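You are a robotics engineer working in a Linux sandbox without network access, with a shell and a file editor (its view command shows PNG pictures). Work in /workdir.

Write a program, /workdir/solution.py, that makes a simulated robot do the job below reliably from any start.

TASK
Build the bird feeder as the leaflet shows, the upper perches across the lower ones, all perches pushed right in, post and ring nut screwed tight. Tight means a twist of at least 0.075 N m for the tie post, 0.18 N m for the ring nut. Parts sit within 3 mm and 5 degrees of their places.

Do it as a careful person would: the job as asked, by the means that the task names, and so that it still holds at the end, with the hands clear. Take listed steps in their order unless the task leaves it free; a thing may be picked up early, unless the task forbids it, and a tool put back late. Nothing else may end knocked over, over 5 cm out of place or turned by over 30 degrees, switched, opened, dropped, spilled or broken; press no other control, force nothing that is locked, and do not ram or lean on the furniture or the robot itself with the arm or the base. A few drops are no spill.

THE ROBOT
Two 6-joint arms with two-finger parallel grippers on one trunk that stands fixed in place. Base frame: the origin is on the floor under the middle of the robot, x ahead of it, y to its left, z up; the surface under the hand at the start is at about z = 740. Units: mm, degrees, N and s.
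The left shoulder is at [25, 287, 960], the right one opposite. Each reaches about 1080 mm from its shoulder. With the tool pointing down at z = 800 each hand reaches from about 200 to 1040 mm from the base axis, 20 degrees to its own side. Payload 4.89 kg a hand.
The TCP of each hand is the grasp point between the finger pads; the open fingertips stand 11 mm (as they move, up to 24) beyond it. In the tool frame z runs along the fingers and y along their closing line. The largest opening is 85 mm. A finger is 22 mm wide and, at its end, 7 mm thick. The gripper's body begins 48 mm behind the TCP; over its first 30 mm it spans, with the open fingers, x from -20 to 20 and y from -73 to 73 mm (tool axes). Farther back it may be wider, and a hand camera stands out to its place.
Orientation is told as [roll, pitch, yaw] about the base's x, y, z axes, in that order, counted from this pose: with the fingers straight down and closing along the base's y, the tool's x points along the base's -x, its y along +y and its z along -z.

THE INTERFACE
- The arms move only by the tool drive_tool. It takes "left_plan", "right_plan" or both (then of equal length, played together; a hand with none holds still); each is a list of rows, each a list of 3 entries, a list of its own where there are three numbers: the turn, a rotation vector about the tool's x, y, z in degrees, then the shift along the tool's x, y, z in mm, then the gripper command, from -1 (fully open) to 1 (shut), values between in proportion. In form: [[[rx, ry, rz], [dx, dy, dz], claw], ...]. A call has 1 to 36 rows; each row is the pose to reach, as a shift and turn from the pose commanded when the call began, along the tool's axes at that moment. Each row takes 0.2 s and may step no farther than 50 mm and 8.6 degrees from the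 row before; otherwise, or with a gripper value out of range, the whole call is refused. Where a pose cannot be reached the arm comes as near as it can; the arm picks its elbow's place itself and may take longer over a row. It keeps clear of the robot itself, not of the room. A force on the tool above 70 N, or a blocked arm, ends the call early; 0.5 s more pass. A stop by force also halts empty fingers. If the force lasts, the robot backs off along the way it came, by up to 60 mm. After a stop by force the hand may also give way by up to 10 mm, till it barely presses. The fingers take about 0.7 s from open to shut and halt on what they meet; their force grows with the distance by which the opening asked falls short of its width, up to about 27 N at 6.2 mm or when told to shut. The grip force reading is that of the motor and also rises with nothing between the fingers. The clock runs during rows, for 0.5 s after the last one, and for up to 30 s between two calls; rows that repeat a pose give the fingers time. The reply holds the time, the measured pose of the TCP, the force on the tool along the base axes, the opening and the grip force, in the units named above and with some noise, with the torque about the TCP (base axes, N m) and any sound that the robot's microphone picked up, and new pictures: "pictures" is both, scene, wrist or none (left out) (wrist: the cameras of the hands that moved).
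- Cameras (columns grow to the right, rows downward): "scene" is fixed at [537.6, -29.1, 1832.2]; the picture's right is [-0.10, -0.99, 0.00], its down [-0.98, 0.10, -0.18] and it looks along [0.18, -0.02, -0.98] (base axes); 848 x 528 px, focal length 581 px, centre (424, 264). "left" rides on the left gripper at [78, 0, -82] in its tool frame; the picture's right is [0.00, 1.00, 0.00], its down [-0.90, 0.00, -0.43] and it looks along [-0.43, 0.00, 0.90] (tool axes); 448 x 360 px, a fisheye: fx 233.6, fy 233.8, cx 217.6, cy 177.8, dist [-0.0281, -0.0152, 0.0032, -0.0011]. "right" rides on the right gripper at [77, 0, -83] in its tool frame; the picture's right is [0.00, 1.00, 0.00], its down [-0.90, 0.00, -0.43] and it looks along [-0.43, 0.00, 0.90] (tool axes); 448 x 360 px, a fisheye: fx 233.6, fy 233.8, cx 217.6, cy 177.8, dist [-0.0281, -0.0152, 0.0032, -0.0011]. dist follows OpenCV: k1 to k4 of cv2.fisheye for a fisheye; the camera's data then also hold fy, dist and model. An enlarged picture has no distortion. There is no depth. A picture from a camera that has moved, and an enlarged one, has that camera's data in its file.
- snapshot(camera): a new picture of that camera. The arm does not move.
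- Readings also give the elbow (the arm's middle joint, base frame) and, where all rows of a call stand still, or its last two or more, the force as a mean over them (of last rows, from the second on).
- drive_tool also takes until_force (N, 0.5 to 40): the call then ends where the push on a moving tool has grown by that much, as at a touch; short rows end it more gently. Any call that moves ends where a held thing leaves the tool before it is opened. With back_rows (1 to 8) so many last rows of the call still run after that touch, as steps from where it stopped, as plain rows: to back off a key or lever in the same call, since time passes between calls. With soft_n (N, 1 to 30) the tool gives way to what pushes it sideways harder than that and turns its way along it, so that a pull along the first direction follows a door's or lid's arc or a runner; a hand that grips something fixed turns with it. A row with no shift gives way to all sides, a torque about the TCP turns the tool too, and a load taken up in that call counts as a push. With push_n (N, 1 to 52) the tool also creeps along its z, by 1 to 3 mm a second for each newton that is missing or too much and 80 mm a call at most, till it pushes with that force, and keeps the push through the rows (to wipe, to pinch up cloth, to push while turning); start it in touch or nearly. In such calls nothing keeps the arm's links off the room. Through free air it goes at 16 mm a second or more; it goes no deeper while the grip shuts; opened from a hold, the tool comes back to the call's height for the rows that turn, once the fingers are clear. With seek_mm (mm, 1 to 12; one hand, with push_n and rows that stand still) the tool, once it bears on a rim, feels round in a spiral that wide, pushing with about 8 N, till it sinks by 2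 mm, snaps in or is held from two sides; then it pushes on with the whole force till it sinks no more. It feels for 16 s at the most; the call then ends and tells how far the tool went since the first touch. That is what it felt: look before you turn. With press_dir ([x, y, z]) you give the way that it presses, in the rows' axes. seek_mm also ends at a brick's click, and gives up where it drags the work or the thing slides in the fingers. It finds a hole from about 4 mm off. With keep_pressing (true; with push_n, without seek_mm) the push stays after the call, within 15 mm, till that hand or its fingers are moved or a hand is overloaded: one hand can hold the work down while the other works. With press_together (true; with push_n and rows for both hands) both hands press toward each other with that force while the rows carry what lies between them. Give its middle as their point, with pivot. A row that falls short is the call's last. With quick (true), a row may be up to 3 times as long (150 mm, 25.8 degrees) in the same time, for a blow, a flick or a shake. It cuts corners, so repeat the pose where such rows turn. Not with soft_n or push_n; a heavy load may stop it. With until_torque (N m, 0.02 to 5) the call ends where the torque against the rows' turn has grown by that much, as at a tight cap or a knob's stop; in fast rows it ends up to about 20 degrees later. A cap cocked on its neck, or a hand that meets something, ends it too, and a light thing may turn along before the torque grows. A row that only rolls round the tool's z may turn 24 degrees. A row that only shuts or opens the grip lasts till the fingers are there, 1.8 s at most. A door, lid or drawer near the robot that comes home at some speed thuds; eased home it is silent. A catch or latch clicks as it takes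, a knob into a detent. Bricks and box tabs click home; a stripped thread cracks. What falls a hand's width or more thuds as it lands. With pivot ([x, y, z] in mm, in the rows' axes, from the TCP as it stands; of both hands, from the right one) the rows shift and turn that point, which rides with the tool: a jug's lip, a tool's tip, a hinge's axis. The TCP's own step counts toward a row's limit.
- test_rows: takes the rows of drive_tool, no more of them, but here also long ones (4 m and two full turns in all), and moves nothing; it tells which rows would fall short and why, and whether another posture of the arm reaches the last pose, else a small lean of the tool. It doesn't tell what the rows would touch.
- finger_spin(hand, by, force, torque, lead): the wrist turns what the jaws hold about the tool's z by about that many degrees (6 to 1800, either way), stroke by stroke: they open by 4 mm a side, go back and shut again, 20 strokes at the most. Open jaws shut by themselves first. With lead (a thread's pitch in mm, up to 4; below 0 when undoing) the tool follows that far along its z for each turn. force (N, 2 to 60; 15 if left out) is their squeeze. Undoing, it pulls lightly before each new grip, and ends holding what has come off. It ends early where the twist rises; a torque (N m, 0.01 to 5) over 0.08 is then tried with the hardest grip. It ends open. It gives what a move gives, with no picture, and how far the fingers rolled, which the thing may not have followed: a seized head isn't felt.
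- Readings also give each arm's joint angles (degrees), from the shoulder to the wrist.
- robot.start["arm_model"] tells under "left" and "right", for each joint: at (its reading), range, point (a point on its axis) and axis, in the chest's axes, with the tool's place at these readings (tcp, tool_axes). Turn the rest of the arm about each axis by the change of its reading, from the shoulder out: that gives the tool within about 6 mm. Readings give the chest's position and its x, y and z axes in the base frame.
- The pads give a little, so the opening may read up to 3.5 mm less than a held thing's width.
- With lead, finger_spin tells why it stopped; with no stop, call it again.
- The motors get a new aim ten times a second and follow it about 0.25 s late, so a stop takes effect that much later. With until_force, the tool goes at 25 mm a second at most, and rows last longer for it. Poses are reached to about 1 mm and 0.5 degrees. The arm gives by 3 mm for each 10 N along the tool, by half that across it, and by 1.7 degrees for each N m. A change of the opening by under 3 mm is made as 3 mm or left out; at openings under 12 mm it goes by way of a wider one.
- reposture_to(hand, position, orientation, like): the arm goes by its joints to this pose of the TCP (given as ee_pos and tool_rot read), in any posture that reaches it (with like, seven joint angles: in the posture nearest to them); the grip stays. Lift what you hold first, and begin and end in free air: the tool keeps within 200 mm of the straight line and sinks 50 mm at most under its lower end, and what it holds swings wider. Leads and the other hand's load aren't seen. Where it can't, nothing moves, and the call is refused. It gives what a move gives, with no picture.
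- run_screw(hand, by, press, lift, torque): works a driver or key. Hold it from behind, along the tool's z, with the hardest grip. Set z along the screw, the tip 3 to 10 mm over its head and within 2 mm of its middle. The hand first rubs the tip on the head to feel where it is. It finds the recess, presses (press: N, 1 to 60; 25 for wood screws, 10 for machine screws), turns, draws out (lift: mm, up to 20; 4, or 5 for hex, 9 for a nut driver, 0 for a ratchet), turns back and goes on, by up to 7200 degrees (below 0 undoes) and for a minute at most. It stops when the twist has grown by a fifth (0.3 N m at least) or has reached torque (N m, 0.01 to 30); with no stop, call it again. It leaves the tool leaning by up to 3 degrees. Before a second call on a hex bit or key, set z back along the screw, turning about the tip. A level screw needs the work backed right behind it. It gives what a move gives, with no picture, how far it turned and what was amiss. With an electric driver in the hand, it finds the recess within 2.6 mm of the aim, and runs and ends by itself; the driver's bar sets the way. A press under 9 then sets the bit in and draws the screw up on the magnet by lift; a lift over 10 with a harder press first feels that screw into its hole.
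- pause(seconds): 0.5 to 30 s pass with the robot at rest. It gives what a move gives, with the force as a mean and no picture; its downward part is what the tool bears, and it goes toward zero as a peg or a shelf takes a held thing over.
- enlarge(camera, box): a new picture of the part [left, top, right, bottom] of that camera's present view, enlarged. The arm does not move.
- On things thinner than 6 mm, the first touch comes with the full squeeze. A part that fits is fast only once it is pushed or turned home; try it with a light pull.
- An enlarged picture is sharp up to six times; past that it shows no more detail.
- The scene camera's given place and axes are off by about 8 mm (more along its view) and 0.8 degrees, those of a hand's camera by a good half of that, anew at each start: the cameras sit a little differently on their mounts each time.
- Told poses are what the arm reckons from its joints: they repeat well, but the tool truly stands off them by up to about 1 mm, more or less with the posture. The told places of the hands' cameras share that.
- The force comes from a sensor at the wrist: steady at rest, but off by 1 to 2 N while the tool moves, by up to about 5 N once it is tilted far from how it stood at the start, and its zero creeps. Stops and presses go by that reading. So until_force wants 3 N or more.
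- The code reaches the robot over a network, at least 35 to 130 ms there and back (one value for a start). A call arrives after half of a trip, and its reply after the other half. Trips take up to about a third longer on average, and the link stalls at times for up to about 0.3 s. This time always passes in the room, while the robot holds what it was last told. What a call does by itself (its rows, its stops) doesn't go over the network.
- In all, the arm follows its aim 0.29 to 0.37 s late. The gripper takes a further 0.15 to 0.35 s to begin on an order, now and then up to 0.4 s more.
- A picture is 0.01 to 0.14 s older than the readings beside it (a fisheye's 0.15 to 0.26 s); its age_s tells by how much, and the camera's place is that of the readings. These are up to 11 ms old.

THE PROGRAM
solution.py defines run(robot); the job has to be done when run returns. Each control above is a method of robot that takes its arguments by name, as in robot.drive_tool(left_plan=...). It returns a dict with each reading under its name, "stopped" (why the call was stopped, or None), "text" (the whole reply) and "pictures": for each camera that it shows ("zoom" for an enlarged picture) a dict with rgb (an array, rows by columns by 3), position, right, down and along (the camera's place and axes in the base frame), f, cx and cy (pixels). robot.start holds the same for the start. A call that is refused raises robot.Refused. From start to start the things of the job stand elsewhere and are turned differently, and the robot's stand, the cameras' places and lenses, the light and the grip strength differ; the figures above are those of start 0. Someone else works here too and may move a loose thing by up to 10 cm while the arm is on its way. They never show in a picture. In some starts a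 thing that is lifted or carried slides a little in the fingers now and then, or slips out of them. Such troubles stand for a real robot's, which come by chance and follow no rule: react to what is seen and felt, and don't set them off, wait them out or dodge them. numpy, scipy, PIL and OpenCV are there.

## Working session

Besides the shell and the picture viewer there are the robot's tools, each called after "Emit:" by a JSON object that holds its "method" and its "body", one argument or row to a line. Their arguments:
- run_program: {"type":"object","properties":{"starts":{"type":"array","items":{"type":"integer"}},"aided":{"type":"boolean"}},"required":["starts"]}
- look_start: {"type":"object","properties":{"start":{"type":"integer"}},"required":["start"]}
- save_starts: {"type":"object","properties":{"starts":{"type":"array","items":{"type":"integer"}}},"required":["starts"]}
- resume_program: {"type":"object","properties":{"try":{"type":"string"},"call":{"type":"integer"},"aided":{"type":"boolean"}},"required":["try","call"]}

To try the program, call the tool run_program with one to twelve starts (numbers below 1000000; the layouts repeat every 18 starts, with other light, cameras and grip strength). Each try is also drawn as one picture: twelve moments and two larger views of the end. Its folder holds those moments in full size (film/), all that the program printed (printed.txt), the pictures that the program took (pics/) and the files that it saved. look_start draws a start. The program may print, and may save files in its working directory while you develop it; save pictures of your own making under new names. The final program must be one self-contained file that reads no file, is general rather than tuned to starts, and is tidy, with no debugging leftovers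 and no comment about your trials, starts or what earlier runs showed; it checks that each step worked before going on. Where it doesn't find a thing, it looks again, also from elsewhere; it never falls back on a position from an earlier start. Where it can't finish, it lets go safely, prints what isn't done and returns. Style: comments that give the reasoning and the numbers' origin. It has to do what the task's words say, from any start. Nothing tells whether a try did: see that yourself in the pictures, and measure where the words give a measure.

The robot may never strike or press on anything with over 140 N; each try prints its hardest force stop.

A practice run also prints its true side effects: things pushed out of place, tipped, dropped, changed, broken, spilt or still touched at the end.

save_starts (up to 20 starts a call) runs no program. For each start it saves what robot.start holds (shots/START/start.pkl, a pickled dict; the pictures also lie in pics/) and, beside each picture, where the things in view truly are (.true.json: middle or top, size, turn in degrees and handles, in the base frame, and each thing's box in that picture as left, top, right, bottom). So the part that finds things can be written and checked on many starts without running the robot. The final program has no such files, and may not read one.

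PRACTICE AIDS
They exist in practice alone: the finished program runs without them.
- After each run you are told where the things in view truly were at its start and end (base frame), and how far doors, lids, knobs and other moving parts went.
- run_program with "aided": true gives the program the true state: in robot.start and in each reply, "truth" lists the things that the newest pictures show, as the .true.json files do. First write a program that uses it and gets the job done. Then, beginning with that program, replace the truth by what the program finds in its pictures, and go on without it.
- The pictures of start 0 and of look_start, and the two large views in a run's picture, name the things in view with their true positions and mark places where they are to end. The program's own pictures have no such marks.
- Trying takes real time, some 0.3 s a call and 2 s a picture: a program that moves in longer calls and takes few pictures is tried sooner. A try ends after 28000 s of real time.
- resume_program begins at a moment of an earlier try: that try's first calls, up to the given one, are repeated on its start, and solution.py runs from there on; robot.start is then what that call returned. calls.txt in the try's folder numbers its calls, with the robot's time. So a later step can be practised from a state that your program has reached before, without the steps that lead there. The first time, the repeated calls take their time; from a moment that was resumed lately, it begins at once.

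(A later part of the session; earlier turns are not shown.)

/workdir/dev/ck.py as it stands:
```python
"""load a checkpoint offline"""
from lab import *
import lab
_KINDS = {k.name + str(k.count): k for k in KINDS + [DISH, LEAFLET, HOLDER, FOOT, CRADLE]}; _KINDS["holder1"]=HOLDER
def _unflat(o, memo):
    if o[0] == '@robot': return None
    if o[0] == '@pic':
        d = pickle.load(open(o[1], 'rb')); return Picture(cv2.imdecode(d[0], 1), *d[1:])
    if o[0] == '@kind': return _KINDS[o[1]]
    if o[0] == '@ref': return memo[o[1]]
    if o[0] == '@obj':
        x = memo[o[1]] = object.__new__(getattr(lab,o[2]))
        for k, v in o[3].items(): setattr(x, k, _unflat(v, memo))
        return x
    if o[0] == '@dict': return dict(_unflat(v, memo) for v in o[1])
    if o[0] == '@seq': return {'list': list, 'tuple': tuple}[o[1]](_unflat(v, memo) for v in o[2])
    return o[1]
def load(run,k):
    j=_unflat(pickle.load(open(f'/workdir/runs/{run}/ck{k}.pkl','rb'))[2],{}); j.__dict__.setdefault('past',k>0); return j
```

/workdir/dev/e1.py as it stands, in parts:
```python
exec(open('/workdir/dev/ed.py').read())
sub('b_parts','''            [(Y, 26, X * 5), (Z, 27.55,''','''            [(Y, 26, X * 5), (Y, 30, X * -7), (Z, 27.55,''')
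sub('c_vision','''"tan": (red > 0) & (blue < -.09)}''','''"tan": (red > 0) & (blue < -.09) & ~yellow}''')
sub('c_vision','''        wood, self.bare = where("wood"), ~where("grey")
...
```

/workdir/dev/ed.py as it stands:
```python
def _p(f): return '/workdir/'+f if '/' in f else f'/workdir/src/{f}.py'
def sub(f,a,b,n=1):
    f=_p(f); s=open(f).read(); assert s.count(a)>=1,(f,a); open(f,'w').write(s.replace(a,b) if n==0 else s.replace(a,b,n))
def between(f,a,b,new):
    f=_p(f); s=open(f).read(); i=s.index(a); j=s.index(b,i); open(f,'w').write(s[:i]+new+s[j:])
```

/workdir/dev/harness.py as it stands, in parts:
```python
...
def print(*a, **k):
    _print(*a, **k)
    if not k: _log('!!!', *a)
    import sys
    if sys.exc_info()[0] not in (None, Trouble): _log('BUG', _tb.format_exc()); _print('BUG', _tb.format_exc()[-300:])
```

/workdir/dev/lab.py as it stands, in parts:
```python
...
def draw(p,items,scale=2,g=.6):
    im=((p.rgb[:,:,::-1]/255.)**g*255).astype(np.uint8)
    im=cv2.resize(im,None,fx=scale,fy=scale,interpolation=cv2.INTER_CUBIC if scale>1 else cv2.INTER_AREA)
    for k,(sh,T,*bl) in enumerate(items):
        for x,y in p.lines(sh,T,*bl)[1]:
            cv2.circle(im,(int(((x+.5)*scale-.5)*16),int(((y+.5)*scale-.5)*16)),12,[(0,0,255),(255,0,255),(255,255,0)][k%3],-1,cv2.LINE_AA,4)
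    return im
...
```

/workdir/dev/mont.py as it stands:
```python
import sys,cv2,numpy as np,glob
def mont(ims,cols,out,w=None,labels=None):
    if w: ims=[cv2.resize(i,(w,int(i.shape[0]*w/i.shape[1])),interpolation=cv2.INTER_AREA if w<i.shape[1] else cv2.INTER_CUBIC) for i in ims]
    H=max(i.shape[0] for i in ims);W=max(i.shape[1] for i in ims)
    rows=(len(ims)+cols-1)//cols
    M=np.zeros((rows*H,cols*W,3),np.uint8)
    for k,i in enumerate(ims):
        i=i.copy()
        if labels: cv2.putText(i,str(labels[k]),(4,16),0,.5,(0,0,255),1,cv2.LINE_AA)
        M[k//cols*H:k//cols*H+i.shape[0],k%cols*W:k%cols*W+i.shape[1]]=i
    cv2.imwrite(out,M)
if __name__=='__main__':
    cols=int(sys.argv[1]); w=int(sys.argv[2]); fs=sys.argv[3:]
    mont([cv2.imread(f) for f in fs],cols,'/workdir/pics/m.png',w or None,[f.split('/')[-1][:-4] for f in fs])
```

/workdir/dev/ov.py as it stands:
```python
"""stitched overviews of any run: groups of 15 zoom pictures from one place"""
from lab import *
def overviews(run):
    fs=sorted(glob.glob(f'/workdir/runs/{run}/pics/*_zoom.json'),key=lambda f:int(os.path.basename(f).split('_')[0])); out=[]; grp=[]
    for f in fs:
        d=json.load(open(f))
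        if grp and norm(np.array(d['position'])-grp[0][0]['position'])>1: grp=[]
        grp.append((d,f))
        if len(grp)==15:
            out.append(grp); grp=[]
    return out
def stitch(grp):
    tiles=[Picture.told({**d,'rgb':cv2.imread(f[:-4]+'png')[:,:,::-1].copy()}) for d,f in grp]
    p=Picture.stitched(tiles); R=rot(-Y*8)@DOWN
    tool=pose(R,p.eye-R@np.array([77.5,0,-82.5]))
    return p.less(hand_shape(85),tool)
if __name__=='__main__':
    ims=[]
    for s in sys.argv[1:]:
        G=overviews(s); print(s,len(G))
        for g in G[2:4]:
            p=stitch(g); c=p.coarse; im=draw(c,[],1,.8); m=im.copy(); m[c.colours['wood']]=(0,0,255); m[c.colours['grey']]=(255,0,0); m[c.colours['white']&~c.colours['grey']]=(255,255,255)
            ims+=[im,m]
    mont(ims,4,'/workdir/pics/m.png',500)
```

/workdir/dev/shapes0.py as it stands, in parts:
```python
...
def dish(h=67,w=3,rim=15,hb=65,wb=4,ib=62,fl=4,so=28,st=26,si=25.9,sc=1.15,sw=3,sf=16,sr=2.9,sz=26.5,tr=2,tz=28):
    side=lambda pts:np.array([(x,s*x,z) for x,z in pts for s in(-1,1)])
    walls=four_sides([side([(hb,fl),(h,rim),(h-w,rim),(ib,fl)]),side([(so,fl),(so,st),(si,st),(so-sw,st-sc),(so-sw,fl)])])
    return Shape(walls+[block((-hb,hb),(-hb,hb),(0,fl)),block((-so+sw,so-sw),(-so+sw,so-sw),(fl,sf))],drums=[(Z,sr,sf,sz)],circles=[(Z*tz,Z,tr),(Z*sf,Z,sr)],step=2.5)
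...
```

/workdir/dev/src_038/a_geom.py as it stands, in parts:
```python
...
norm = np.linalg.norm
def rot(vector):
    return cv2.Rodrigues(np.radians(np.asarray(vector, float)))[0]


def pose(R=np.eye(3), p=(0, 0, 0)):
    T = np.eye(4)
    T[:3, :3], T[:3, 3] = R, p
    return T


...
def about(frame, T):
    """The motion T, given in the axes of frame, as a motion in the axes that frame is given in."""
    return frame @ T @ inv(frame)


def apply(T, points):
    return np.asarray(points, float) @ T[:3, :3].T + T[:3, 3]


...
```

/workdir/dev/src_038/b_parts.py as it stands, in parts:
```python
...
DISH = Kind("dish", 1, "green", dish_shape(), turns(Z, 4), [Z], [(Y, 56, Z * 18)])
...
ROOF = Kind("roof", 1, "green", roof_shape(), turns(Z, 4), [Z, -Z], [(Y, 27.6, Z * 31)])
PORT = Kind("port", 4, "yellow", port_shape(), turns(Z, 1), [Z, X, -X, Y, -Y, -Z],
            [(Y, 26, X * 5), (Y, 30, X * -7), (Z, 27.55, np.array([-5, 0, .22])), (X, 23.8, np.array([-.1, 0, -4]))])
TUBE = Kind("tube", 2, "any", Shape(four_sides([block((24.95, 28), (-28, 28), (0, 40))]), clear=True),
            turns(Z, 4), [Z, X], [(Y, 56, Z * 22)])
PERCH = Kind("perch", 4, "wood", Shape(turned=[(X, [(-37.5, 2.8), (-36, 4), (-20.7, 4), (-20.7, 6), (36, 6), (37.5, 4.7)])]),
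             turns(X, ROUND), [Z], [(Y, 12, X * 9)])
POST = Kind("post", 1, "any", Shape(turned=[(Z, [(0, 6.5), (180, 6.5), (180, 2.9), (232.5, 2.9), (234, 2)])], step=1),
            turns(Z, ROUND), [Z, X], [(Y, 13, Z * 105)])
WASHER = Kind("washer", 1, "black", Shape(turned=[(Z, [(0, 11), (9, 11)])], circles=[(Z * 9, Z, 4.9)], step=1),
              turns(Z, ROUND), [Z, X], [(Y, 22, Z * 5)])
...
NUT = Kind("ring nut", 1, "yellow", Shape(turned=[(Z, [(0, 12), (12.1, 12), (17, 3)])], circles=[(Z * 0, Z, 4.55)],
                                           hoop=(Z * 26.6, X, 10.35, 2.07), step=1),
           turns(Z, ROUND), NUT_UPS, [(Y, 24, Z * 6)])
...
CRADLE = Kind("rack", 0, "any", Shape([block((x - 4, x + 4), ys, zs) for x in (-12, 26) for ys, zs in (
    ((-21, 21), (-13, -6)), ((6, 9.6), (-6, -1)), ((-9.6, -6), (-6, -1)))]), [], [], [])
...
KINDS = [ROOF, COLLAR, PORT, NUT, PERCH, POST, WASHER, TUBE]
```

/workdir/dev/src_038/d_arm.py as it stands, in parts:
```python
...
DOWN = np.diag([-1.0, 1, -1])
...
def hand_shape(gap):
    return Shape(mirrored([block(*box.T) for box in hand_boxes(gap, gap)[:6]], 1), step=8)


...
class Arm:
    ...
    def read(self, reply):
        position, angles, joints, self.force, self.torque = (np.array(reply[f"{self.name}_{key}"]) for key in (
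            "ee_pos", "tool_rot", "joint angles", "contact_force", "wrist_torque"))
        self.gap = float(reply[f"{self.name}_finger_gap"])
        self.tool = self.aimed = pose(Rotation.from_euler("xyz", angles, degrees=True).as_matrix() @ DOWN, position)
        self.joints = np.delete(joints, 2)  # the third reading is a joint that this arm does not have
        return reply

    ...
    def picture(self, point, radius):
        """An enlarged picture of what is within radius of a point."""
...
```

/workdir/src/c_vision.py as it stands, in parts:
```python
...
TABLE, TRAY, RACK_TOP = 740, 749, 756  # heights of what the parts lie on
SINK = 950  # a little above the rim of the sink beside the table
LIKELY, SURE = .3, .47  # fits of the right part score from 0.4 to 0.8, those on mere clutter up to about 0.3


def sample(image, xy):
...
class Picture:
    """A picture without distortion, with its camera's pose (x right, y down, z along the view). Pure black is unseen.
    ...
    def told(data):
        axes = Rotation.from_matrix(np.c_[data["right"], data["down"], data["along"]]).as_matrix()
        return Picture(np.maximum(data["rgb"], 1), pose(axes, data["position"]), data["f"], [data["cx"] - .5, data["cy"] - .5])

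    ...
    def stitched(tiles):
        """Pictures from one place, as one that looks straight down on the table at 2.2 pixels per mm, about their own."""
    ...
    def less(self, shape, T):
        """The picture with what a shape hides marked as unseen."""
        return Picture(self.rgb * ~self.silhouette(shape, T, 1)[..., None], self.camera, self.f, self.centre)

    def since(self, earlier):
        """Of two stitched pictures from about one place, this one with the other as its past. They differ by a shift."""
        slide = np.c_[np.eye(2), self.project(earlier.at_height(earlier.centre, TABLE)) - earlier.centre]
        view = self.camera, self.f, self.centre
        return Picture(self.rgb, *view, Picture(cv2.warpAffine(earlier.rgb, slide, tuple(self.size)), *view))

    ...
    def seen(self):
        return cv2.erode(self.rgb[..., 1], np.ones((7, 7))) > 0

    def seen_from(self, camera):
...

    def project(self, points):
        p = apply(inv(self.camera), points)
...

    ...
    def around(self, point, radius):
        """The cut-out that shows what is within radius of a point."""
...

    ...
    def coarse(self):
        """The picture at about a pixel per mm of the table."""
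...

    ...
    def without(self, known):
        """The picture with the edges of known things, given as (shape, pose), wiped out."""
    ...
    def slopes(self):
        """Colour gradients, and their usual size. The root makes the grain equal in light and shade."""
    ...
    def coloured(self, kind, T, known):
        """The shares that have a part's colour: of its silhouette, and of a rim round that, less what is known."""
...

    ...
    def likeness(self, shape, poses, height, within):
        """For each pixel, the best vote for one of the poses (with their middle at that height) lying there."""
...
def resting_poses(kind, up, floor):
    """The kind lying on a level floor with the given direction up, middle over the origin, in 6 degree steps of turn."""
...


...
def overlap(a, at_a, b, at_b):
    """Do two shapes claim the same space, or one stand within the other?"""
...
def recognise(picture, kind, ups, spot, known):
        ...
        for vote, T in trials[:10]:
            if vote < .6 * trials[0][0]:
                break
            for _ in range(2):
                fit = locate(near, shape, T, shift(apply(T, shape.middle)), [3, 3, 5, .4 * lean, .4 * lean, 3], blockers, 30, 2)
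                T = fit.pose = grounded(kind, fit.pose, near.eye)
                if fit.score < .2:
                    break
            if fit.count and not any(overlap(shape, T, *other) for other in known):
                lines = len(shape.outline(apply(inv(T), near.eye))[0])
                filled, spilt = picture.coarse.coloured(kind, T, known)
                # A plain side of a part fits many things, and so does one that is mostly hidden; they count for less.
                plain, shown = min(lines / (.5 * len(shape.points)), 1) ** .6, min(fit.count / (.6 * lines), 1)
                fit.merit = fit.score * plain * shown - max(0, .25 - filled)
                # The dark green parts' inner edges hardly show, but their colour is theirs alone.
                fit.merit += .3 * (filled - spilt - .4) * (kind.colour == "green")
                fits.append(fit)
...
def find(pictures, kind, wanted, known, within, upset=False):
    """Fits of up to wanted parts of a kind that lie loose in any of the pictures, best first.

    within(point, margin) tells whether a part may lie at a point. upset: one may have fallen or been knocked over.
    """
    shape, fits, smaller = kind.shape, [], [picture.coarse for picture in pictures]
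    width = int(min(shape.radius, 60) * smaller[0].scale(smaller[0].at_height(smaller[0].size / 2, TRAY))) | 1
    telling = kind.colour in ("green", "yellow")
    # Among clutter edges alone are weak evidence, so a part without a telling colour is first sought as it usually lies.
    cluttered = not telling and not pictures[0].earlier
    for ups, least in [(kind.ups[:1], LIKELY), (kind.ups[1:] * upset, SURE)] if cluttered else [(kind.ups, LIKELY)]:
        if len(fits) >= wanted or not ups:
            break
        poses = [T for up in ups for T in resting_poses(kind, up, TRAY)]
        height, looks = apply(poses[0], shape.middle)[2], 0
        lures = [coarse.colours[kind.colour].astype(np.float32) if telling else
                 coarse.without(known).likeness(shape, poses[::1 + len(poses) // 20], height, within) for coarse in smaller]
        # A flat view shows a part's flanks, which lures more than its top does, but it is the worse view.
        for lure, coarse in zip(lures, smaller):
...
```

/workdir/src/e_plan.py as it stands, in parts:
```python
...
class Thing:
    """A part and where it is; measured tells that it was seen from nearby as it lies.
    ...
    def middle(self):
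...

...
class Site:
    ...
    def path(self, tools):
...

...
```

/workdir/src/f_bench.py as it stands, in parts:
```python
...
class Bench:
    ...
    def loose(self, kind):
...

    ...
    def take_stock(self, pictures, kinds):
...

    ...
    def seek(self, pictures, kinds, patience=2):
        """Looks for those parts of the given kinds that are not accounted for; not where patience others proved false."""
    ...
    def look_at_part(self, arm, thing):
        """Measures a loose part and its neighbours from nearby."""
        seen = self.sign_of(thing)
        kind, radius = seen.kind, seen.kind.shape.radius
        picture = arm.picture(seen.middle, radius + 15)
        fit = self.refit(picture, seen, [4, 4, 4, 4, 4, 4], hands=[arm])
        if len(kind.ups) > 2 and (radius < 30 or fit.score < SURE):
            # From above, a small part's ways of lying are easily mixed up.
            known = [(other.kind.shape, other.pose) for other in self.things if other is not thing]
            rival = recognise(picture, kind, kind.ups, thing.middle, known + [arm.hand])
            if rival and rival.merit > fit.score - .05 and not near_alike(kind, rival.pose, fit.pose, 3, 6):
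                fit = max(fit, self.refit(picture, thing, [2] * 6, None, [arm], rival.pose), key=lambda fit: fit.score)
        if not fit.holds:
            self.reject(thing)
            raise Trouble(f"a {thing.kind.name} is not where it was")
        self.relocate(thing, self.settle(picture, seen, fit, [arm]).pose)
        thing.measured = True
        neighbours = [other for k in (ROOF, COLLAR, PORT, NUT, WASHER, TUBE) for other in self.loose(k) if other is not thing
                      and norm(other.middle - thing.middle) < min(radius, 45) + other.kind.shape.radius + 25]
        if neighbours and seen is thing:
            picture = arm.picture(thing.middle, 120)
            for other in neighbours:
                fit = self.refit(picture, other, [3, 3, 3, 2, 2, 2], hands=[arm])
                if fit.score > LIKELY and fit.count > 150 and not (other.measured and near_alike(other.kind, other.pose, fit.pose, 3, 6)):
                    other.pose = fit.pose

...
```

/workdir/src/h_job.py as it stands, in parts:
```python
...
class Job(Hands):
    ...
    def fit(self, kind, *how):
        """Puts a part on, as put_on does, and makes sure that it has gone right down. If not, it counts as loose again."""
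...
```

```bash
cd /workdir/dev; cat > /tmp/t4.py <<'EOF'
from ck import *
from ck import _unflat
import lab
D=pickle.load(open('/workdir/runs/040_start165/drops.pkl','rb'))
def pic(d): return Picture(cv2.imdecode(d['rgb'],1),d['camera'],d['f'],d['centre'])
past=[pic(d) for d in D[0]['pics']]
_r=lab.recognise
def recognise(picture,kind,ups,spot,known):
    f=_r(picture,kind,ups,spot,known)
    print('   ',kind.name,'LR'[int(picture.eye[1]<0)],spot.round(),f and (round(f.merit,2),round(f.score,2),apply(f.pose,kind.shape.middle).round().tolist(),f.pose[2,:3].round(1).tolist())); return f
lab.recognise=recognise
e=D[1]; print([(t['name'],t['centre']) for t in e['truth'] if t['name'] in('perch','seed tube','rain washer')])
for mode in ('since','plain'):
    print(mode)
    j=_unflat(e['job'],{}); n0=list(j.things); ps=[pic(d) for d in e['pics']]; t0=time.time()
    j.seek([p.since(q) for p,q in zip(ps,past)] if mode=='since' else ps,[NUT,PERCH,WASHER,TUBE])
EOF
python3 -c "exec(open('/tmp/t4.py').read())"
```

```text
[('perch', [666.0, -194.0, 762.0]), ('perch', [710.0, -190.0, 762.0]), ('seed tube', [744.0, 306.0, 769.0]), ('perch', [785.0, 172.0, 752.0]), ('perch', [793.0, -179.0, 762.0]), ('seed tube', [833.0, -200.0, 774.0]), ('rain washer', [694.0, -252.0, 753.0])]
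since
    ring nut R [807. 204. 758.] (np.float64(0.34), 0.34, [815.0, 200.0, 758.0], [0.3, 1.0, -0.1])
    ring nut L [807. 202. 758.] (np.float64(0.38), 0.38, [815.0, 195.0, 760.0], [0.3, 0.9, 0.0])
    ring nut L [828. 193. 758.] (np.float64(0.39), 0.39, [814.0, 195.0, 761.0], [0.3, 0.9, 0.0])
    ring nut R [824. 194. 758.] (np.float64(0.36), 0.36, [815.0, 200.0, 758.0], [0.3, 1.0, -0.1])
    ring nut R [816. 226. 758.] (np.float64(0.36), 0.36, [815.0, 202.0, 756.0], [0.3, 1.0, -0.1])
    perch L [784. 172. 755.] (np.float64(0.34), 0.34, [783.0, 174.0, 757.0], [-0.2, 0.2, 0.9])
    perch R [ 842. -205.  755.] (np.float64(0.17), 0.42, [847.0, -202.0, 750.0], [-0.0, 0.0, 1.0])
    perch L [671. -63. 755.] (np.float64(0.05), 0.3, [672.0, -60.0, 757.0], [-0.0, 0.0, 1.0])
    perch L [763.  19. 755.] (np.float64(0.11), 0.2, [763.0, 25.0, 759.0], [0.1, 0.0, 1.0])
    perch R [670. -73. 755.] (np.float64(0.17), 0.3, [671.0, -72.0, 760.0], [0.0, 0.0, 1.0])
    perch L [673.  74. 755.] (np.float64(0.23), 0.23, [672.0, 69.0, 767.0], [-0.0, 0.0, 1.0])
    perch L [723. -66. 755.] (np.float64(0.16), 0.17, [763.0, -28.0, 759.0], [-0.0, -0.0, 1.0])
    perch R [783. 173. 755.] (np.float64(0.34), 0.34, [783.0, 167.0, 759.0], [-0.2, 0.2, 1.0])
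    perch R [ 876. -200.  755.] (np.float64(0.17), 0.42, [847.0, -202.0, 750.0], [-0.0, 0.0, 1.0])
    perch L [689. -31. 755.] (np.float64(0.04), 0.29, [710.0, -26.0, 760.0], [0.0, 0.0, 1.0])
    perch L [763. -18. 755.] (np.float64(0.1), 0.24, [761.0, -31.0, 758.0], [0.0, 0.0, 1.0])
    perch R [725. -73. 755.] (np.float64(0.15), 0.28, [728.0, -72.0, 760.0], [0.0, -0.0, 1.0])
    perch R [765.  -7. 755.] (np.float64(0.09), 0.23, [763.0, 16.0, 759.0], [-0.0, -0.0, 1.0])
    perch R [672.  51. 755.] (np.float64(0.16), 0.24, [655.0, 51.0, 760.0], [0.1, -0.0, 1.0])
    perch R [765. -36. 755.] (np.float64(0.16), 0.29, [728.0, -72.0, 759.0], [0.0, -0.0, 1.0])
    perch L [689.  24. 755.] (np.float64(0.01), 0.26, [710.0, 22.0, 750.0], [-0.1, -0.0, 1.0])
    washer R [ 693. -253.  754.] (np.float64(0.43), 0.43, [695.0, -251.0, 751.0], [-0.1, -0.0, 1.0])
    washer R [ 835. -226.  754.] (np.float64(0.54), 0.54, [846.0, -224.0, 754.0], [1.0, 0.0, 0.0])
    tube R [ 832. -199.  769.] (np.float64(0.27), 0.27, [838.0, -198.0, 767.0], [-0.2, 0.0, 1.0])
    tube R [ 861. -196.  769.] (np.float64(0.19), 0.19, [837.0, -191.0, 774.0], [1.0, -0.0, 0.0])
    tube L [664. 102. 769.] (np.float64(0.19), 0.19, [652.0, 57.0, 774.0], [1.0, -0.0, 0.0])
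    tube L [654.  71. 769.] (np.float64(0.26), 0.26, [652.0, 51.0, 776.0], [1.0, -0.1, -0.0])
    tube L [613.  72. 769.] (np.float64(0.27), 0.27, [652.0, 52.0, 777.0], [1.0, 0.1, 0.0])
    tube L [666. 210. 769.] (np.float64(0.2), 0.21, [666.0, 171.0, 774.0], [1.0, -0.0, 0.1])
    tube L [610.  31. 769.] (np.float64(0.25), 0.25, [612.0, 32.0, 774.0], [1.0, 0.0, -0.0])
    tube L [ 838. -195.  769.] (np.float64(0.1), 0.1, [840.0, -195.0, 774.0], [1.0, 0.0, -0.0])
    tube R [ 802. -201.  769.] (np.float64(0.18), 0.18, [833.0, -198.0, 776.0], [1.0, 0.1, -0.0])
    tube R [ 638. -193.  769.] None
    tube R [658. -99. 769.] (np.float64(0.08), 0.08, [659.0, -63.0, 766.0], [0.0, 0.0, 1.0])
    tube R [ 725. -191.  769.] None
    tube R [ 817. -155.  769.] (np.float64(0.27), 0.27, [828.0, -150.0, 775.0], [1.0, -0.2, -0.1])
    tube L [610.   1. 769.] (np.float64(0.25), 0.25, [652.0, 51.0, 772.0], [1.0, 0.1, 0.0])
    tube R [ 722. -224.  769.] None
    tube R [609.   4. 769.] (np.float64(0.16), 0.16, [611.0, -30.0, 774.0], [1.0, -0.0, 0.0])
plain
    ring nut R [807. 204. 758.] (np.float64(0.34), 0.34, [815.0, 200.0, 758.0], [0.3, 1.0, -0.1])
    ring nut L [807. 202. 758.] (np.float64(0.38), 0.38, [815.0, 195.0, 760.0], [0.3, 0.9, 0.0])
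    ring nut L [828. 193. 758.] (np.float64(0.39), 0.39, [815.0, 195.0, 760.0], [0.3, 0.9, 0.0])
    ring nut R [824. 194. 758.] (np.float64(0.36), 0.36, [815.0, 200.0, 758.0], [0.3, 1.0, -0.1])
    ring nut R [816. 226. 758.] (np.float64(0.36), 0.36, [815.0, 202.0, 756.0], [0.3, 1.0, -0.1])
    perch L [782. 172. 755.] (np.float64(0.34), 0.34, [783.0, 174.0, 756.0], [-0.2, 0.2, 0.9])
    perch R [ 842. -205.  755.] (np.float64(0.17), 0.42, [847.0, -202.0, 750.0], [-0.0, 0.0, 1.0])
    perch L [671. -63. 755.] (np.float64(0.22), 0.22, [680.0, -101.0, 760.0], [-0.0, -0.0, 1.0])
    perch L [763.  19. 755.] (np.float64(0.09), 0.24, [762.0, -17.0, 758.0], [-0.0, 0.0, 1.0])
    perch R [670. -73. 755.] (np.float64(0.22), 0.22, [694.0, -107.0, 759.0], [-0.0, -0.0, 1.0])
    perch R [783. 173. 755.] (np.float64(0.38), 0.38, [783.0, 167.0, 759.0], [-0.2, 0.2, 1.0])
    perch L [673.  74. 755.] (np.float64(0.23), 0.23, [672.0, 69.0, 767.0], [-0.0, 0.0, 1.0])
    perch L [726. -66. 755.] (np.float64(0.19), 0.19, [693.0, -100.0, 760.0], [-0.0, -0.0, 1.0])
    perch R [ 876. -200.  755.] (np.float64(0.18), 0.43, [845.0, -203.0, 747.0], [-0.0, 0.0, 1.0])
    perch R [762. -39. 755.] (np.float64(0.17), 0.3, [728.0, -72.0, 759.0], [0.0, -0.0, 1.0])
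    perch L [763.  -8. 755.] (np.float64(0.1), 0.24, [762.0, -29.0, 757.0], [0.0, 0.0, 1.0])
    perch L [689. -31. 755.] (np.float64(0.08), 0.33, [697.0, -27.0, 757.0], [0.1, 0.0, 1.0])
    perch L [742. 291. 755.] (np.float64(0.13), 0.38, [774.0, 302.0, 762.0], [0.1, -0.0, 1.0])
    perch L [872. -84. 755.] (np.float64(0.17), 0.17, [868.0, -82.0, 758.0], [-0.0, -0.0, 1.0])
    perch R [765.  -7. 755.] (np.float64(0.12), 0.23, [763.0, 15.0, 759.0], [-0.0, -0.0, 1.0])
    perch L [ 655. -108.  755.] (np.float64(0.23), 0.23, [657.0, -104.0, 760.0], [-0.0, 0.0, 1.0])
    washer R [ 693. -253.  754.] (np.float64(0.44), 0.44, [695.0, -252.0, 750.0], [-0.1, -0.0, 1.0])
    washer L [ 693. -249.  754.] (np.float64(0.51), 0.51, [694.0, -252.0, 750.0], [0.0, -0.0, 1.0])
    tube R [ 860. -196.  769.] (np.float64(0.39), 0.39, [833.0, -200.0, 776.0], [-0.2, 0.0, 1.0])
    tube L [664. 215. 769.] (np.float64(0.23), 0.23, [663.0, 216.0, 768.0], [0.0, -0.1, 1.0])
    tube L [743. 305. 769.] None
    tube L [577.  33. 769.] (np.float64(0.27), 0.27, [576.0, 38.0, 769.0], [-0.2, -0.1, 1.0])
    tube R [579. -58. 769.] (np.float64(0.25), 0.25, [578.0, -37.0, 766.0], [-0.2, 0.0, 1.0])
    tube L [577. 174. 769.] (np.float64(0.33), 0.36, [551.0, 175.0, 765.0], [-0.2, 0.0, 1.0])
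    tube R [579.  -4. 769.] (np.float64(0.23), 0.23, [578.0, 1.0, 766.0], [-0.2, -0.0, 1.0])
    tube R [ 604. -252.  769.] (np.float64(0.28), 0.28, [578.0, -255.0, 766.0], [-0.1, 0.2, 1.0])
    tube L [577.  -0. 769.] (np.float64(0.27), 0.27, [576.0, 38.0, 769.0], [-0.2, -0.1, 1.0])
    tube L [577. 449. 769.] (np.float64(0.31), 0.31, [549.0, 402.0, 769.0], [-0.1, -0.2, 1.0])
    tube R [ 831. -199.  769.] (np.float64(0.39), 0.39, [833.0, -200.0, 776.0], [-0.2, 0.0, 1.0])
    tube R [ 748. -193.  769.] None
    tube R [ 602. -223.  769.] (np.float64(0.28), 0.28, [578.0, -254.0, 766.0], [-0.2, -0.1, 1.0])
    tube R [ 579. -450.  769.] (np.float64(0.19), 0.19, [580.0, -431.0, 767.0], [-0.1, -0.0, 1.0])
    tube L [602.  19. 769.] (np.float64(0.26), 0.26, [576.0, 35.0, 767.0], [-0.2, -0.0, 1.0])
    tube L [577. 115. 769.] (np.float64(0.32), 0.36, [549.0, 122.0, 768.0], [-0.1, -0.2, 1.0])
```

```bash
cd /workdir; cat > /tmp/e6.py <<'EOF'
exec(open('/workdir/dev/ed.py').read())
sub('c_vision','''    # Among clutter edges alone are weak evidence, so a part without a telling colour is first sought as it usually lies.
    cluttered = not telling and not pictures[0].earlier
    for ups, least in [(kind.ups[:1], LIKELY), (kind.ups[1:] * upset, SURE)] if cluttered else [(kind.ups, LIKELY)]:''',
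'''    # Edges alone are weak evidence, unless they are new, so a part without a telling colour is first sought as it usually lies.
    stages = [(kind.ups[:1], LIKELY), (kind.ups[1:] * upset, LIKELY if pictures[0].earlier else SURE)]
    for ups, least in [(kind.ups, LIKELY)] if telling else stages:''')
sub('f_bench','if len(kind.ups) > 2 and (radius < 30 or fit.score < SURE):','if kind in (PORT, NUT) or len(kind.ups) > 1 and fit.score < SURE:')
EOF
python3 /tmp/e6.py; cd dev; cat > /tmp/t4.py <<'EOF'
from ck import *
from ck import _unflat
import lab
D=pickle.load(open('/workdir/runs/040_start165/drops.pkl','rb'))
def pic(d): return Picture(cv2.imdecode(d['rgb'],1),d['camera'],d['f'],d['centre'])
past=[pic(d) for d in D[0]['pics']]
_r=lab.recognise; ims=[]
def recognise(picture,kind,ups,spot,known):
    f=_r(picture,kind,ups,spot,known)
    print('   ',kind.name,'LR'[int(picture.eye[1]<0)],spot.round(),f and (round(float(f.merit),2),round(f.score,2),apply(f.pose,kind.shape.middle).round().tolist(),f.pose[2,:3].round(2).tolist()))
    if f and f.merit>.3: ims.append(draw(picture.around(apply(f.pose,kind.shape.middle),130),[(kind.shape,f.pose)],1))
    return f
lab.recognise=recognise
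e=D[3]; print([(t['name'],t['centre']) for t in e['truth'] if t['name'] in('perch','feeder roof','tie post')])
j=_unflat(e['job'],{}); n0=list(j.things); ps=[pic(d) for d in e['pics']]; t0=time.time()
print([(t.kind.name,t.middle.round().tolist()) for t in j.things if t.kind in (PERCH,CRADLE)])
j.seek([p.since(q) for p,q in zip(ps,past)],[ROOF,POST])
mont(ims,4,'/workdir/pics/m.png',400)
EOF
python3 -c "exec(open('/tmp/t4.py').read())"
```

```text
[('perch', [734.0, -162.0, 762.0]), ('perch', [817.0, -82.0, 751.0]), ('perch', [780.0, 193.0, 757.0]), ('perch', [793.0, -178.0, 762.0]), ('feeder roof', [685.0, -184.0, 775.0]), ('tie post', [844.0, 22.0, 753.0])]
[('perch', [791.0, -177.0, 762.0]), ('rack', [751.0, -191.0, 755.0]), ('rack', [667.0, -201.0, 755.0]), ('rack', [710.0, -197.0, 755.0])]
    roof R [ 704. -145.  767.] None
    roof R [ 662. -220.  767.] None
    roof R [ 647. -157.  767.] None
    roof L [767. 140. 767.] (0.09, 0.2, [767.0, 136.0, 763.0], [-0.01, -0.06, -1.0])
    roof R [756. 145. 767.] (-0.01, 0.08, [743.0, 110.0, 764.0], [-0.02, 0.0, -1.0])
    roof L [ 653. -151.  767.] None
    roof R [ 725. -212.  767.] None
    roof L [ 662. -215.  767.] None
    roof L [ 708. -127.  767.] None
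    roof L [ 723. -206.  767.] None
    roof R [793. 183. 767.] (-0.03, 0.08, [742.0, 108.0, 766.0], [-0.01, 0.01, -1.0])
    foot L [704. 252. 789.] (0.19, 0.19, [703.0, 254.0, 789.0], [0.03, 0.01, 1.0])
    foot L [748. 127. 789.] (0.17, 0.17, [746.0, 130.0, 790.0], [0.05, -0.07, 1.0])
    foot R [ 689. -180.  789.] None
    foot R [ 696. -248.  789.] (0.09, 0.09, [691.0, -257.0, 789.0], [-0.01, -0.03, 1.0])
    foot R [ 836. -217.  789.] (0.16, 0.16, [842.0, -220.0, 789.0], [0.02, -0.0, 1.0])
    foot L [810. 208. 789.] (0.12, 0.12, [811.0, 207.0, 789.0], [-0.02, -0.02, 1.0])
    foot R [770. 163. 789.] (0.12, 0.12, [769.0, 165.0, 790.0], [0.04, 0.04, 1.0])
    foot L [773. 159. 789.] (0.14, 0.14, [807.0, 206.0, 791.0], [0.07, 0.15, 0.99])
    foot L [775. 188. 789.] (0.12, 0.12, [800.0, 207.0, 790.0], [0.08, 0.07, 0.99])
    foot L [832. 245. 789.] (0.12, 0.12, [791.0, 201.0, 790.0], [0.01, -0.05, 1.0])
    foot R [ 833. -177.  789.] (0.1, 0.1, [834.0, -181.0, 790.0], [-0.03, 0.02, 1.0])
    foot L [860. 250. 789.] (0.16, 0.16, [807.0, 203.0, 791.0], [0.13, 0.17, 0.98])
    foot R [804. 200. 789.] (0.08, 0.08, [803.0, 197.0, 790.0], [-0.02, 0.05, 1.0])
    foot R [ 733. -141.  789.] None
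    foot L [800. -45. 789.] (0.08, 0.08, [798.0, -39.0, 789.0], [-0.0, -0.01, 1.0])
    foot L [623.  66. 789.] (0.11, 0.11, [638.0, 66.0, 789.0], [0.03, 0.01, 1.0])
    post L [663. 252. 866.] None
    post L [699. 173. 866.] None
    post L [744. 209. 866.] (0.0, 0.0, [642.0, 255.0, 863.0], [0.0, 0.0, 1.0])
    post L [ 734. -138.  866.] (0.06, 0.06, [795.0, -67.0, 863.0], [0.01, 0.0, 1.0])
    post R [751. 115. 866.] (0.06, 0.14, [776.0, 186.0, 863.0], [0.01, -0.0, 1.0])
    post L [625. 116. 866.] (0.07, 0.07, [735.0, 138.0, 861.0], [-0.03, 0.0, 1.0])
    post R [ 625. -134.  866.] (0.06, 0.06, [720.0, -200.0, 866.0], [-0.06, 0.05, 1.0])
    post L [746.  60. 866.] None
    post R [755.  84. 866.] (0.12, 0.12, [729.0, 40.0, 862.0], [0.07, -0.02, 1.0])
    post R [ 651. -241.  866.] (0.1, 0.16, [669.0, -247.0, 862.0], [0.04, 0.0, 1.0])
    post R [725. 134. 866.] (0.02, 0.04, [770.0, 190.0, 863.0], [-0.01, 0.0, 1.0])
    post L [772. 246. 866.] (0.13, 0.13, [767.0, 238.0, 863.0], [-0.0, -0.04, 1.0])
    post R [787. 143. 866.] (0.09, 0.15, [770.0, 122.0, 860.0], [-0.02, -0.01, 1.0])
    post L [621.  40. 866.] (0.03, 0.03, [733.0, 156.0, 864.0], [0.0, -0.01, 1.0])
    post L [707. 224. 866.] (0.36, 0.36, [664.0, 247.0, 867.0], [-0.08, 0.06, 1.0])
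    post L [754. 276. 866.] (0.14, 0.14, [778.0, 264.0, 862.0], [0.01, 0.0, 1.0])
```

```bash
cd /workdir/dev; cat > cache_ov.py <<'EOF'
"""caches the second pair of overviews of runs, for offline first-look tests"""
from ck import *
from ov import overviews,stitch
os.makedirs('/workdir/data/ov',exist_ok=True)
for d in sorted(glob.glob('/workdir/runs/0[3-9]*')):
    r=os.path.basename(d); f=f'/workdir/data/ov/{r.split("start")[1]}.pkl'
    if os.path.exists(f) or not os.path.exists(d+'/ck0.pkl') or not os.path.exists(d+'/ck1.pkl'): continue
    G=overviews(r)
    if len(G)<4: continue
    try: j=load(r,1)
    except Exception as e: print(r,e); continue
    out=[]
    for g,a in zip(G[2:4],j.arms):
        R=rot(-Y*8)@DOWN; tool=pose(R,np.array(g[0][0]['position'])-R@a.camera[:3,3])
        tiles=[Picture.told({**d,'rgb':cv2.imread(f[:-4]+'png')[:,:,::-1].copy()}) for d,f in g]
        p=Picture.stitched([t.seen_from(about(tool,a.mount)@t.camera) for t in tiles]).less(hand_shape(85),tool)
        out.append((cv2.imencode('.png',p.rgb)[1],p.camera,p.f,p.centre))
    pickle.dump((out,j.dish.pose),open(f,'wb')); print(r,end=' ',flush=True)
EOF
time python3 cache_ov.py; ls /workdir/data/ov | wc -l
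```

```text
030_start113 030_start115 030_start116 030_start119 030_start120 030_start121 037_start110 037_start111 037_start114 037_start118 037_start122 037_start123 037_start124 037_start150 038_start140 038_start160 038_start161 038_start163 038_start164 039_start165 039_start166 039_start167 039_start168 040_start169 040_start170 25
real	0m46.459s
user	0m48.430s
sys	0m5.587s
```

```bash
cd /workdir; cat > /tmp/e7.py <<'EOF'
exec(open('/workdir/dev/ed.py').read())
sub('c_vision','''            if fit.count and not any(overlap(shape, T, *other) for other in known):''','''            # What lies on the perches' rack may seem to be sunk in it.
            if fit.count and not any(overlap(shape, T, other, at) for other, at in known if other is not CRADLE.shape):''')
EOF
python3 /tmp/e7.py; cd dev; cat > fl.py <<'EOF'
"""fl.py PART NPARTS: offline first look on the cached overviews"""
from ck import *
import lab
NM={'seed dish':'dish','port collar':'collar','feeding port':'port','perch':'perch','seed tube':'tube','feeder roof':'roof','rain washer':'washer','tie post':'post'}
_r=lab.recognise; seen={}
def recognise(picture,kind,ups,spot,known):
    f=_r(picture,kind,ups,spot,known)
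    if f: seen[f.pose.tobytes()]=(f.merit,picture.coarse.coloured(kind,f.pose,known)[0])
    return f
lab.recognise=recognise
for f in sorted(glob.glob('/workdir/data/ov/*.pkl'))[int(sys.argv[1])::int(sys.argv[2])]:
    n=int(os.path.basename(f)[:-4]); out,dish=pickle.load(open(f,'rb')); ps=[Picture(cv2.imdecode(d[0],1),*d[1:]) for d in out]
    j=object.__new__(Job); j.arms=(); j.dish=Thing(DISH,dish); j.dish.home=np.eye(4); j.lost={}; j.mistaken=[]; t0=time.time()
    j.take_stock(ps,KINDS); T=json.load(open(f'/workdir/shots/{n%18}/pics/000_scene.true.json'))['things']; out=[]
    for t in T:
        e=min([norm((x.middle-t['centre'])[:2]) for x in j.things if x.kind.name==NM[t['name']]],default=999)
        if e>4: out.append(f"{NM[t['name']]}@{t['centre'][:2]} off {e:.0f}")
    info=lambda k:[np.round(seen[t.pose.tobytes()],2).tolist() for t in j.loose(k)]
    print(n,n%18,'washer',info(WASHER),'tube',[a for a,b in info(TUBE)],'perch',[b for a,b in info(PERCH)],out,[k.name for k in KINDS if len(j.loose(k))<k.count],f'{time.time()-t0:.0f}s',flush=True)
EOF
export OMP_NUM_THREADS=1; (python3 fl.py 0 2 > /tmp/fl0.txt 2>&1 &) ; python3 fl.py 1 2 > /tmp/fl1.txt 2>&1; sleep 45; cat /tmp/fl0.txt /tmp/fl1.txt
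```

```text
110 2 washer [[0.53, 0.99]] tube [0.52, 0.51] perch [1.0, 1.0, 1.0, 1.0] [] [] 15s
113 5 washer [[0.55, 1.0]] tube [0.51, 0.46] perch [1.0, 1.0, 1.0, 1.0] [] [] 23s
115 7 washer [[0.34, 0.99]] tube [0.5, 0.41] perch [1.0, 1.0, 0.99, 1.0] [] [] 103s
118 10 washer [[0.59, 1.0]] tube [0.65, 0.51] perch [1.0, 1.0, 1.0, 1.0] [] [] 17s
120 12 washer [[0.65, 0.99]] tube [0.66, 0.51] perch [1.0, 1.0, 1.0, 1.0] [] [] 13s
122 14 washer [[0.61, 1.0]] tube [0.59, 0.56] perch [1.0, 1.0, 1.0, 1.0] ['port@[778.0, 219.0] off 16'] [] 38s
124 16 washer [[0.51, 1.0]] tube [0.6, 0.57] perch [1.0, 1.0, 0.99, 1.0] [] [] 16s
150 6 washer [[0.64, 0.99]] tube [0.56, 0.49] perch [1.0, 1.0, 1.0, 1.0] [] [] 13s
111 3 washer [[0.59, 0.99]] tube [0.58, 0.3] perch [1.0, 1.0, 1.0, 0.99] [] [] 36s
114 6 washer [[0.61, 1.0]] tube [0.58, 0.48] perch [1.0, 1.0, 1.0, 1.0] [] [] 13s
116 8 washer [[0.55, 0.99]] tube [0.6, 0.42] perch [1.0, 1.0, 1.0, 0.99] [] [] 29s
119 11 washer [[0.52, 1.0]] tube [0.64, 0.56] perch [1.0, 1.0, 0.99, 1.0] ['port@[701.0, 87.0] off 6'] [] 16s
121 13 washer [[0.43, 1.0]] tube [0.6, 0.59] perch [0.99, 1.0, 1.0, 1.0] [] [] 16s
123 15 washer [[0.6, 0.99]] tube [0.6, 0.41] perch [1.0, 1.0, 1.0, 0.99] ['tube@[662.0, 170.0] off 4'] [] 22s
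140 14 washer [[0.64, 1.0]] tube [0.55, 0.54] perch [1.0, 1.0, 1.0, 1.0] [] [] 16s
160 16 washer [[0.51, 0.99]] tube [0.68, 0.64] perch [1.0, 1.0, 1.0, 1.0] [] [] 15s
163 1 washer [] tube [0.65, 0.57] perch [1.0, 1.0, 1.0, 1.0] ['washer@[859.0, -352.0] off 999'] ['washer'] 14s
165 3 washer [[0.54, 0.99]] tube [0.53] perch [1.0, 1.0, 1.0, 1.0] ['tube@[662.0, 127.0] off 198'] ['tube'] 28s
167 5 washer [[0.59, 0.99]] tube [0.48, 0.38] perch [1.0, 1.0, 1.0, 1.0] [] [] 20s
169 7 washer [[0.56, 1.0]] tube [0.54, 0.48] perch [1.0, 0.99, 1.0, 1.0] ['tube@[729.0, 130.0] off 6'] [] 19s
```

```bash
cd /workdir/dev; tail -n 5 /tmp/fl0.txt; tail -n 3 /tmp/fl1.txt; W=150 ../lg 038_start163 0 0 | grep -i "washer\|!!!" | head; W=150 ../lg 040_start165 0 0 | grep -i "tube\|!!!" | head; grep -n "filled" ../src/c_vision.py
```

```text
161 17 washer [[0.42, 1.0]] tube [0.56, 0.52] perch [1.0, 1.0, 1.0, 1.0] [] [] 61s
164 2 washer [[0.61, 0.99]] tube [0.56, 0.55] perch [1.0, 1.0, 1.0, 1.0] [] [] 12s
166 4 washer [[0.48, 1.0]] tube [0.66, 0.61] perch [1.0, 0.99, 1.0, 1.0] [] [] 38s
168 6 washer [[0.58, 1.0]] tube [0.55, 0.45] perch [1.0, 1.0, 0.99, 1.0] [] [] 34s
170 8 washer [[0.51, 0.98]] tube [0.63, 0.4] perch [1.0, 1.0, 1.0, 1.0] [] [] 30s
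165 3 washer [[0.54, 0.99]] tube [0.53] perch [1.0, 1.0, 1.0, 1.0] ['tube@[662.0, 127.0] off 198'] ['tube'] 28s
167 5 washer [[0.59, 0.99]] tube [0.48, 0.38] perch [1.0, 1.0, 1.0, 1.0] [] [] 20s
169 7 washer [[0.56, 1.0]] tube [0.54, 0.48] perch [1.0, 0.99, 1.0, 1.0] ['tube@[729.0, 130.0] off 6'] [] 19s
 recognised washer 0.58 at [860.3 -354.7 750.5] up [-0. -0. 1.]
 recognised tube 0.53 at [744.1 307.5 769.3] up [-0. -0. 1.]
 recognised tube 0.36 at [549.8 175.7 768.1] up [-0.1 -0.2 1. ]
 recognised tube 0.63 at [527.9 440.5 784.1] up [-0.2 0.1 1. ]
 recognised tube 0.36 at [549.7 121.8 767.5] up [-0.2 0.1 1. ]
 recognised tube 0.40 at [549.7 254.5 765.1] up [-0.1 0.1 1. ]
 recognised tube 0.30 at [550.3 -177.2 769.5] up [-0.1 0.2 1. ]
 recognised tube 0.32 at [550. -167.1 767.8] up [-0.1 -0.2 1. ]
 recognised tube 0.57 at [528.1 -124.2 776.1] up [-0.2 0.3 0.9]
 #122 fit tube 0.58 n668 at [744.2 307.6 769.6] moved [0.1 0.1 0.4 0.2 -0.1 -0.1] vs truth [0.2 1.6 0.6]
 recognised tube 0.42 at [606.9 -234.7 769.1] up [-0.2 0.2 1. ]
367:                filled, spilt = picture.coarse.coloured(kind, T, known)
370:                fit.merit = fit.score * plain * shown - max(0, .25 - filled)
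372:                fit.merit += .3 * (filled - spilt - .4) * (kind.colour == "green")
```

```bash
cd /workdir; cat > /tmp/e8.py <<'EOF'
exec(open('/workdir/dev/ed.py').read())
sub('c_vision','''                fit.merit = fit.score * plain * shown - max(0, .25 - filled)''','''                # Only the yellow and green parts have shades that are too dark to tell their colour.
                fit.merit = fit.score * plain * shown - max(0, (.25 if kind.colour in TELLING else .8) - filled)''')
sub('c_vision','telling = kind.colour in ("green", "yellow")','telling = kind.colour in TELLING')
sub('c_vision','''those on mere clutter up to about 0.3
''','''those on mere clutter up to about 0.3
TELLING = "green", "yellow"  # colours that nothing but the kit's parts has
''')
EOF
python3 /tmp/e8.py; cd dev; cat > /tmp/t5.py <<'EOF'
from ck import *
import lab
ims=[]
for n,spot in ((165,[662,127]),(111,[662,127]),(123,[662,170]),(169,[729,130]),(115,[729,130])):
    out,dish=pickle.load(open(f'/workdir/data/ov/{n}.pkl','rb')); ps=[Picture(cv2.imdecode(d[0],1),*d[1:]) for d in out]
    spot=np.r_[spot,760.]
    for p in ps:
        f=recognise(p,TUBE,[Z],spot,[(DISH.shape,dish)])
        poses=resting_poses(TUBE,Z,TRAY); c=p.coarse
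        L=c.without([(DISH.shape,dish)]).likeness(TUBE.shape,poses,769,lambda p,m:570<p[0]<1000 and abs(p[1])<500)
        u,v=c.project(spot).astype(int); 
        print(n,f and (round(float(f.merit),2),round(f.score,2),apply(f.pose,TUBE.shape.middle).round()),'lure',L[v-8:v+8,u-8:u+8].max().round(3),'max',L.max().round(3),'grain',round(p.around(spot,100).slopes[2],3))
        q=p.around(spot,60); ims.append(draw(q,[],1.3,1)); 
        gx,gy,g=q.slopes; m=np.clip(np.sqrt((gx**2+gy**2).sum(2))/g*25,0,255).astype(np.uint8); ims.append(cv2.resize(np.dstack([m]*3),None,fx=1.3,fy=1.3))
mont(ims,4,'/workdir/pics/m.png',340)
EOF
python3 -c "exec(open('/tmp/t5.py').read())"
```

```text
165 (0.31, 0.31, array([662., 129., 761.])) lure 0.151 max 0.236 grain 0.059
165 (0.24, 0.24, array([662., 127., 762.])) lure 0.219 max 0.225 grain 0.075
111 (0.38, 0.38, array([662., 129., 761.])) lure 0.164 max 0.234 grain 0.062
111 (0.3, 0.3, array([663., 128., 762.])) lure 0.232 max 0.232 grain 0.066
123 (0.4, 0.4, array([666., 171., 765.])) lure 0.17 max 0.338 grain 0.062
123 (0.24, 0.24, array([662., 171., 765.])) lure 0.271 max 0.29 grain 0.067
169 (0.49, 0.49, array([730., 124., 770.])) lure 0.198 max 0.301 grain 0.077
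169 (0.53, 0.53, array([731., 130., 770.])) lure 0.215 max 0.298 grain 0.074
115 (0.41, 0.41, array([731., 131., 769.])) lure 0.186 max 0.317 grain 0.074
115 (0.33, 0.33, array([728., 131., 769.])) lure 0.168 max 0.266 grain 0.092
```

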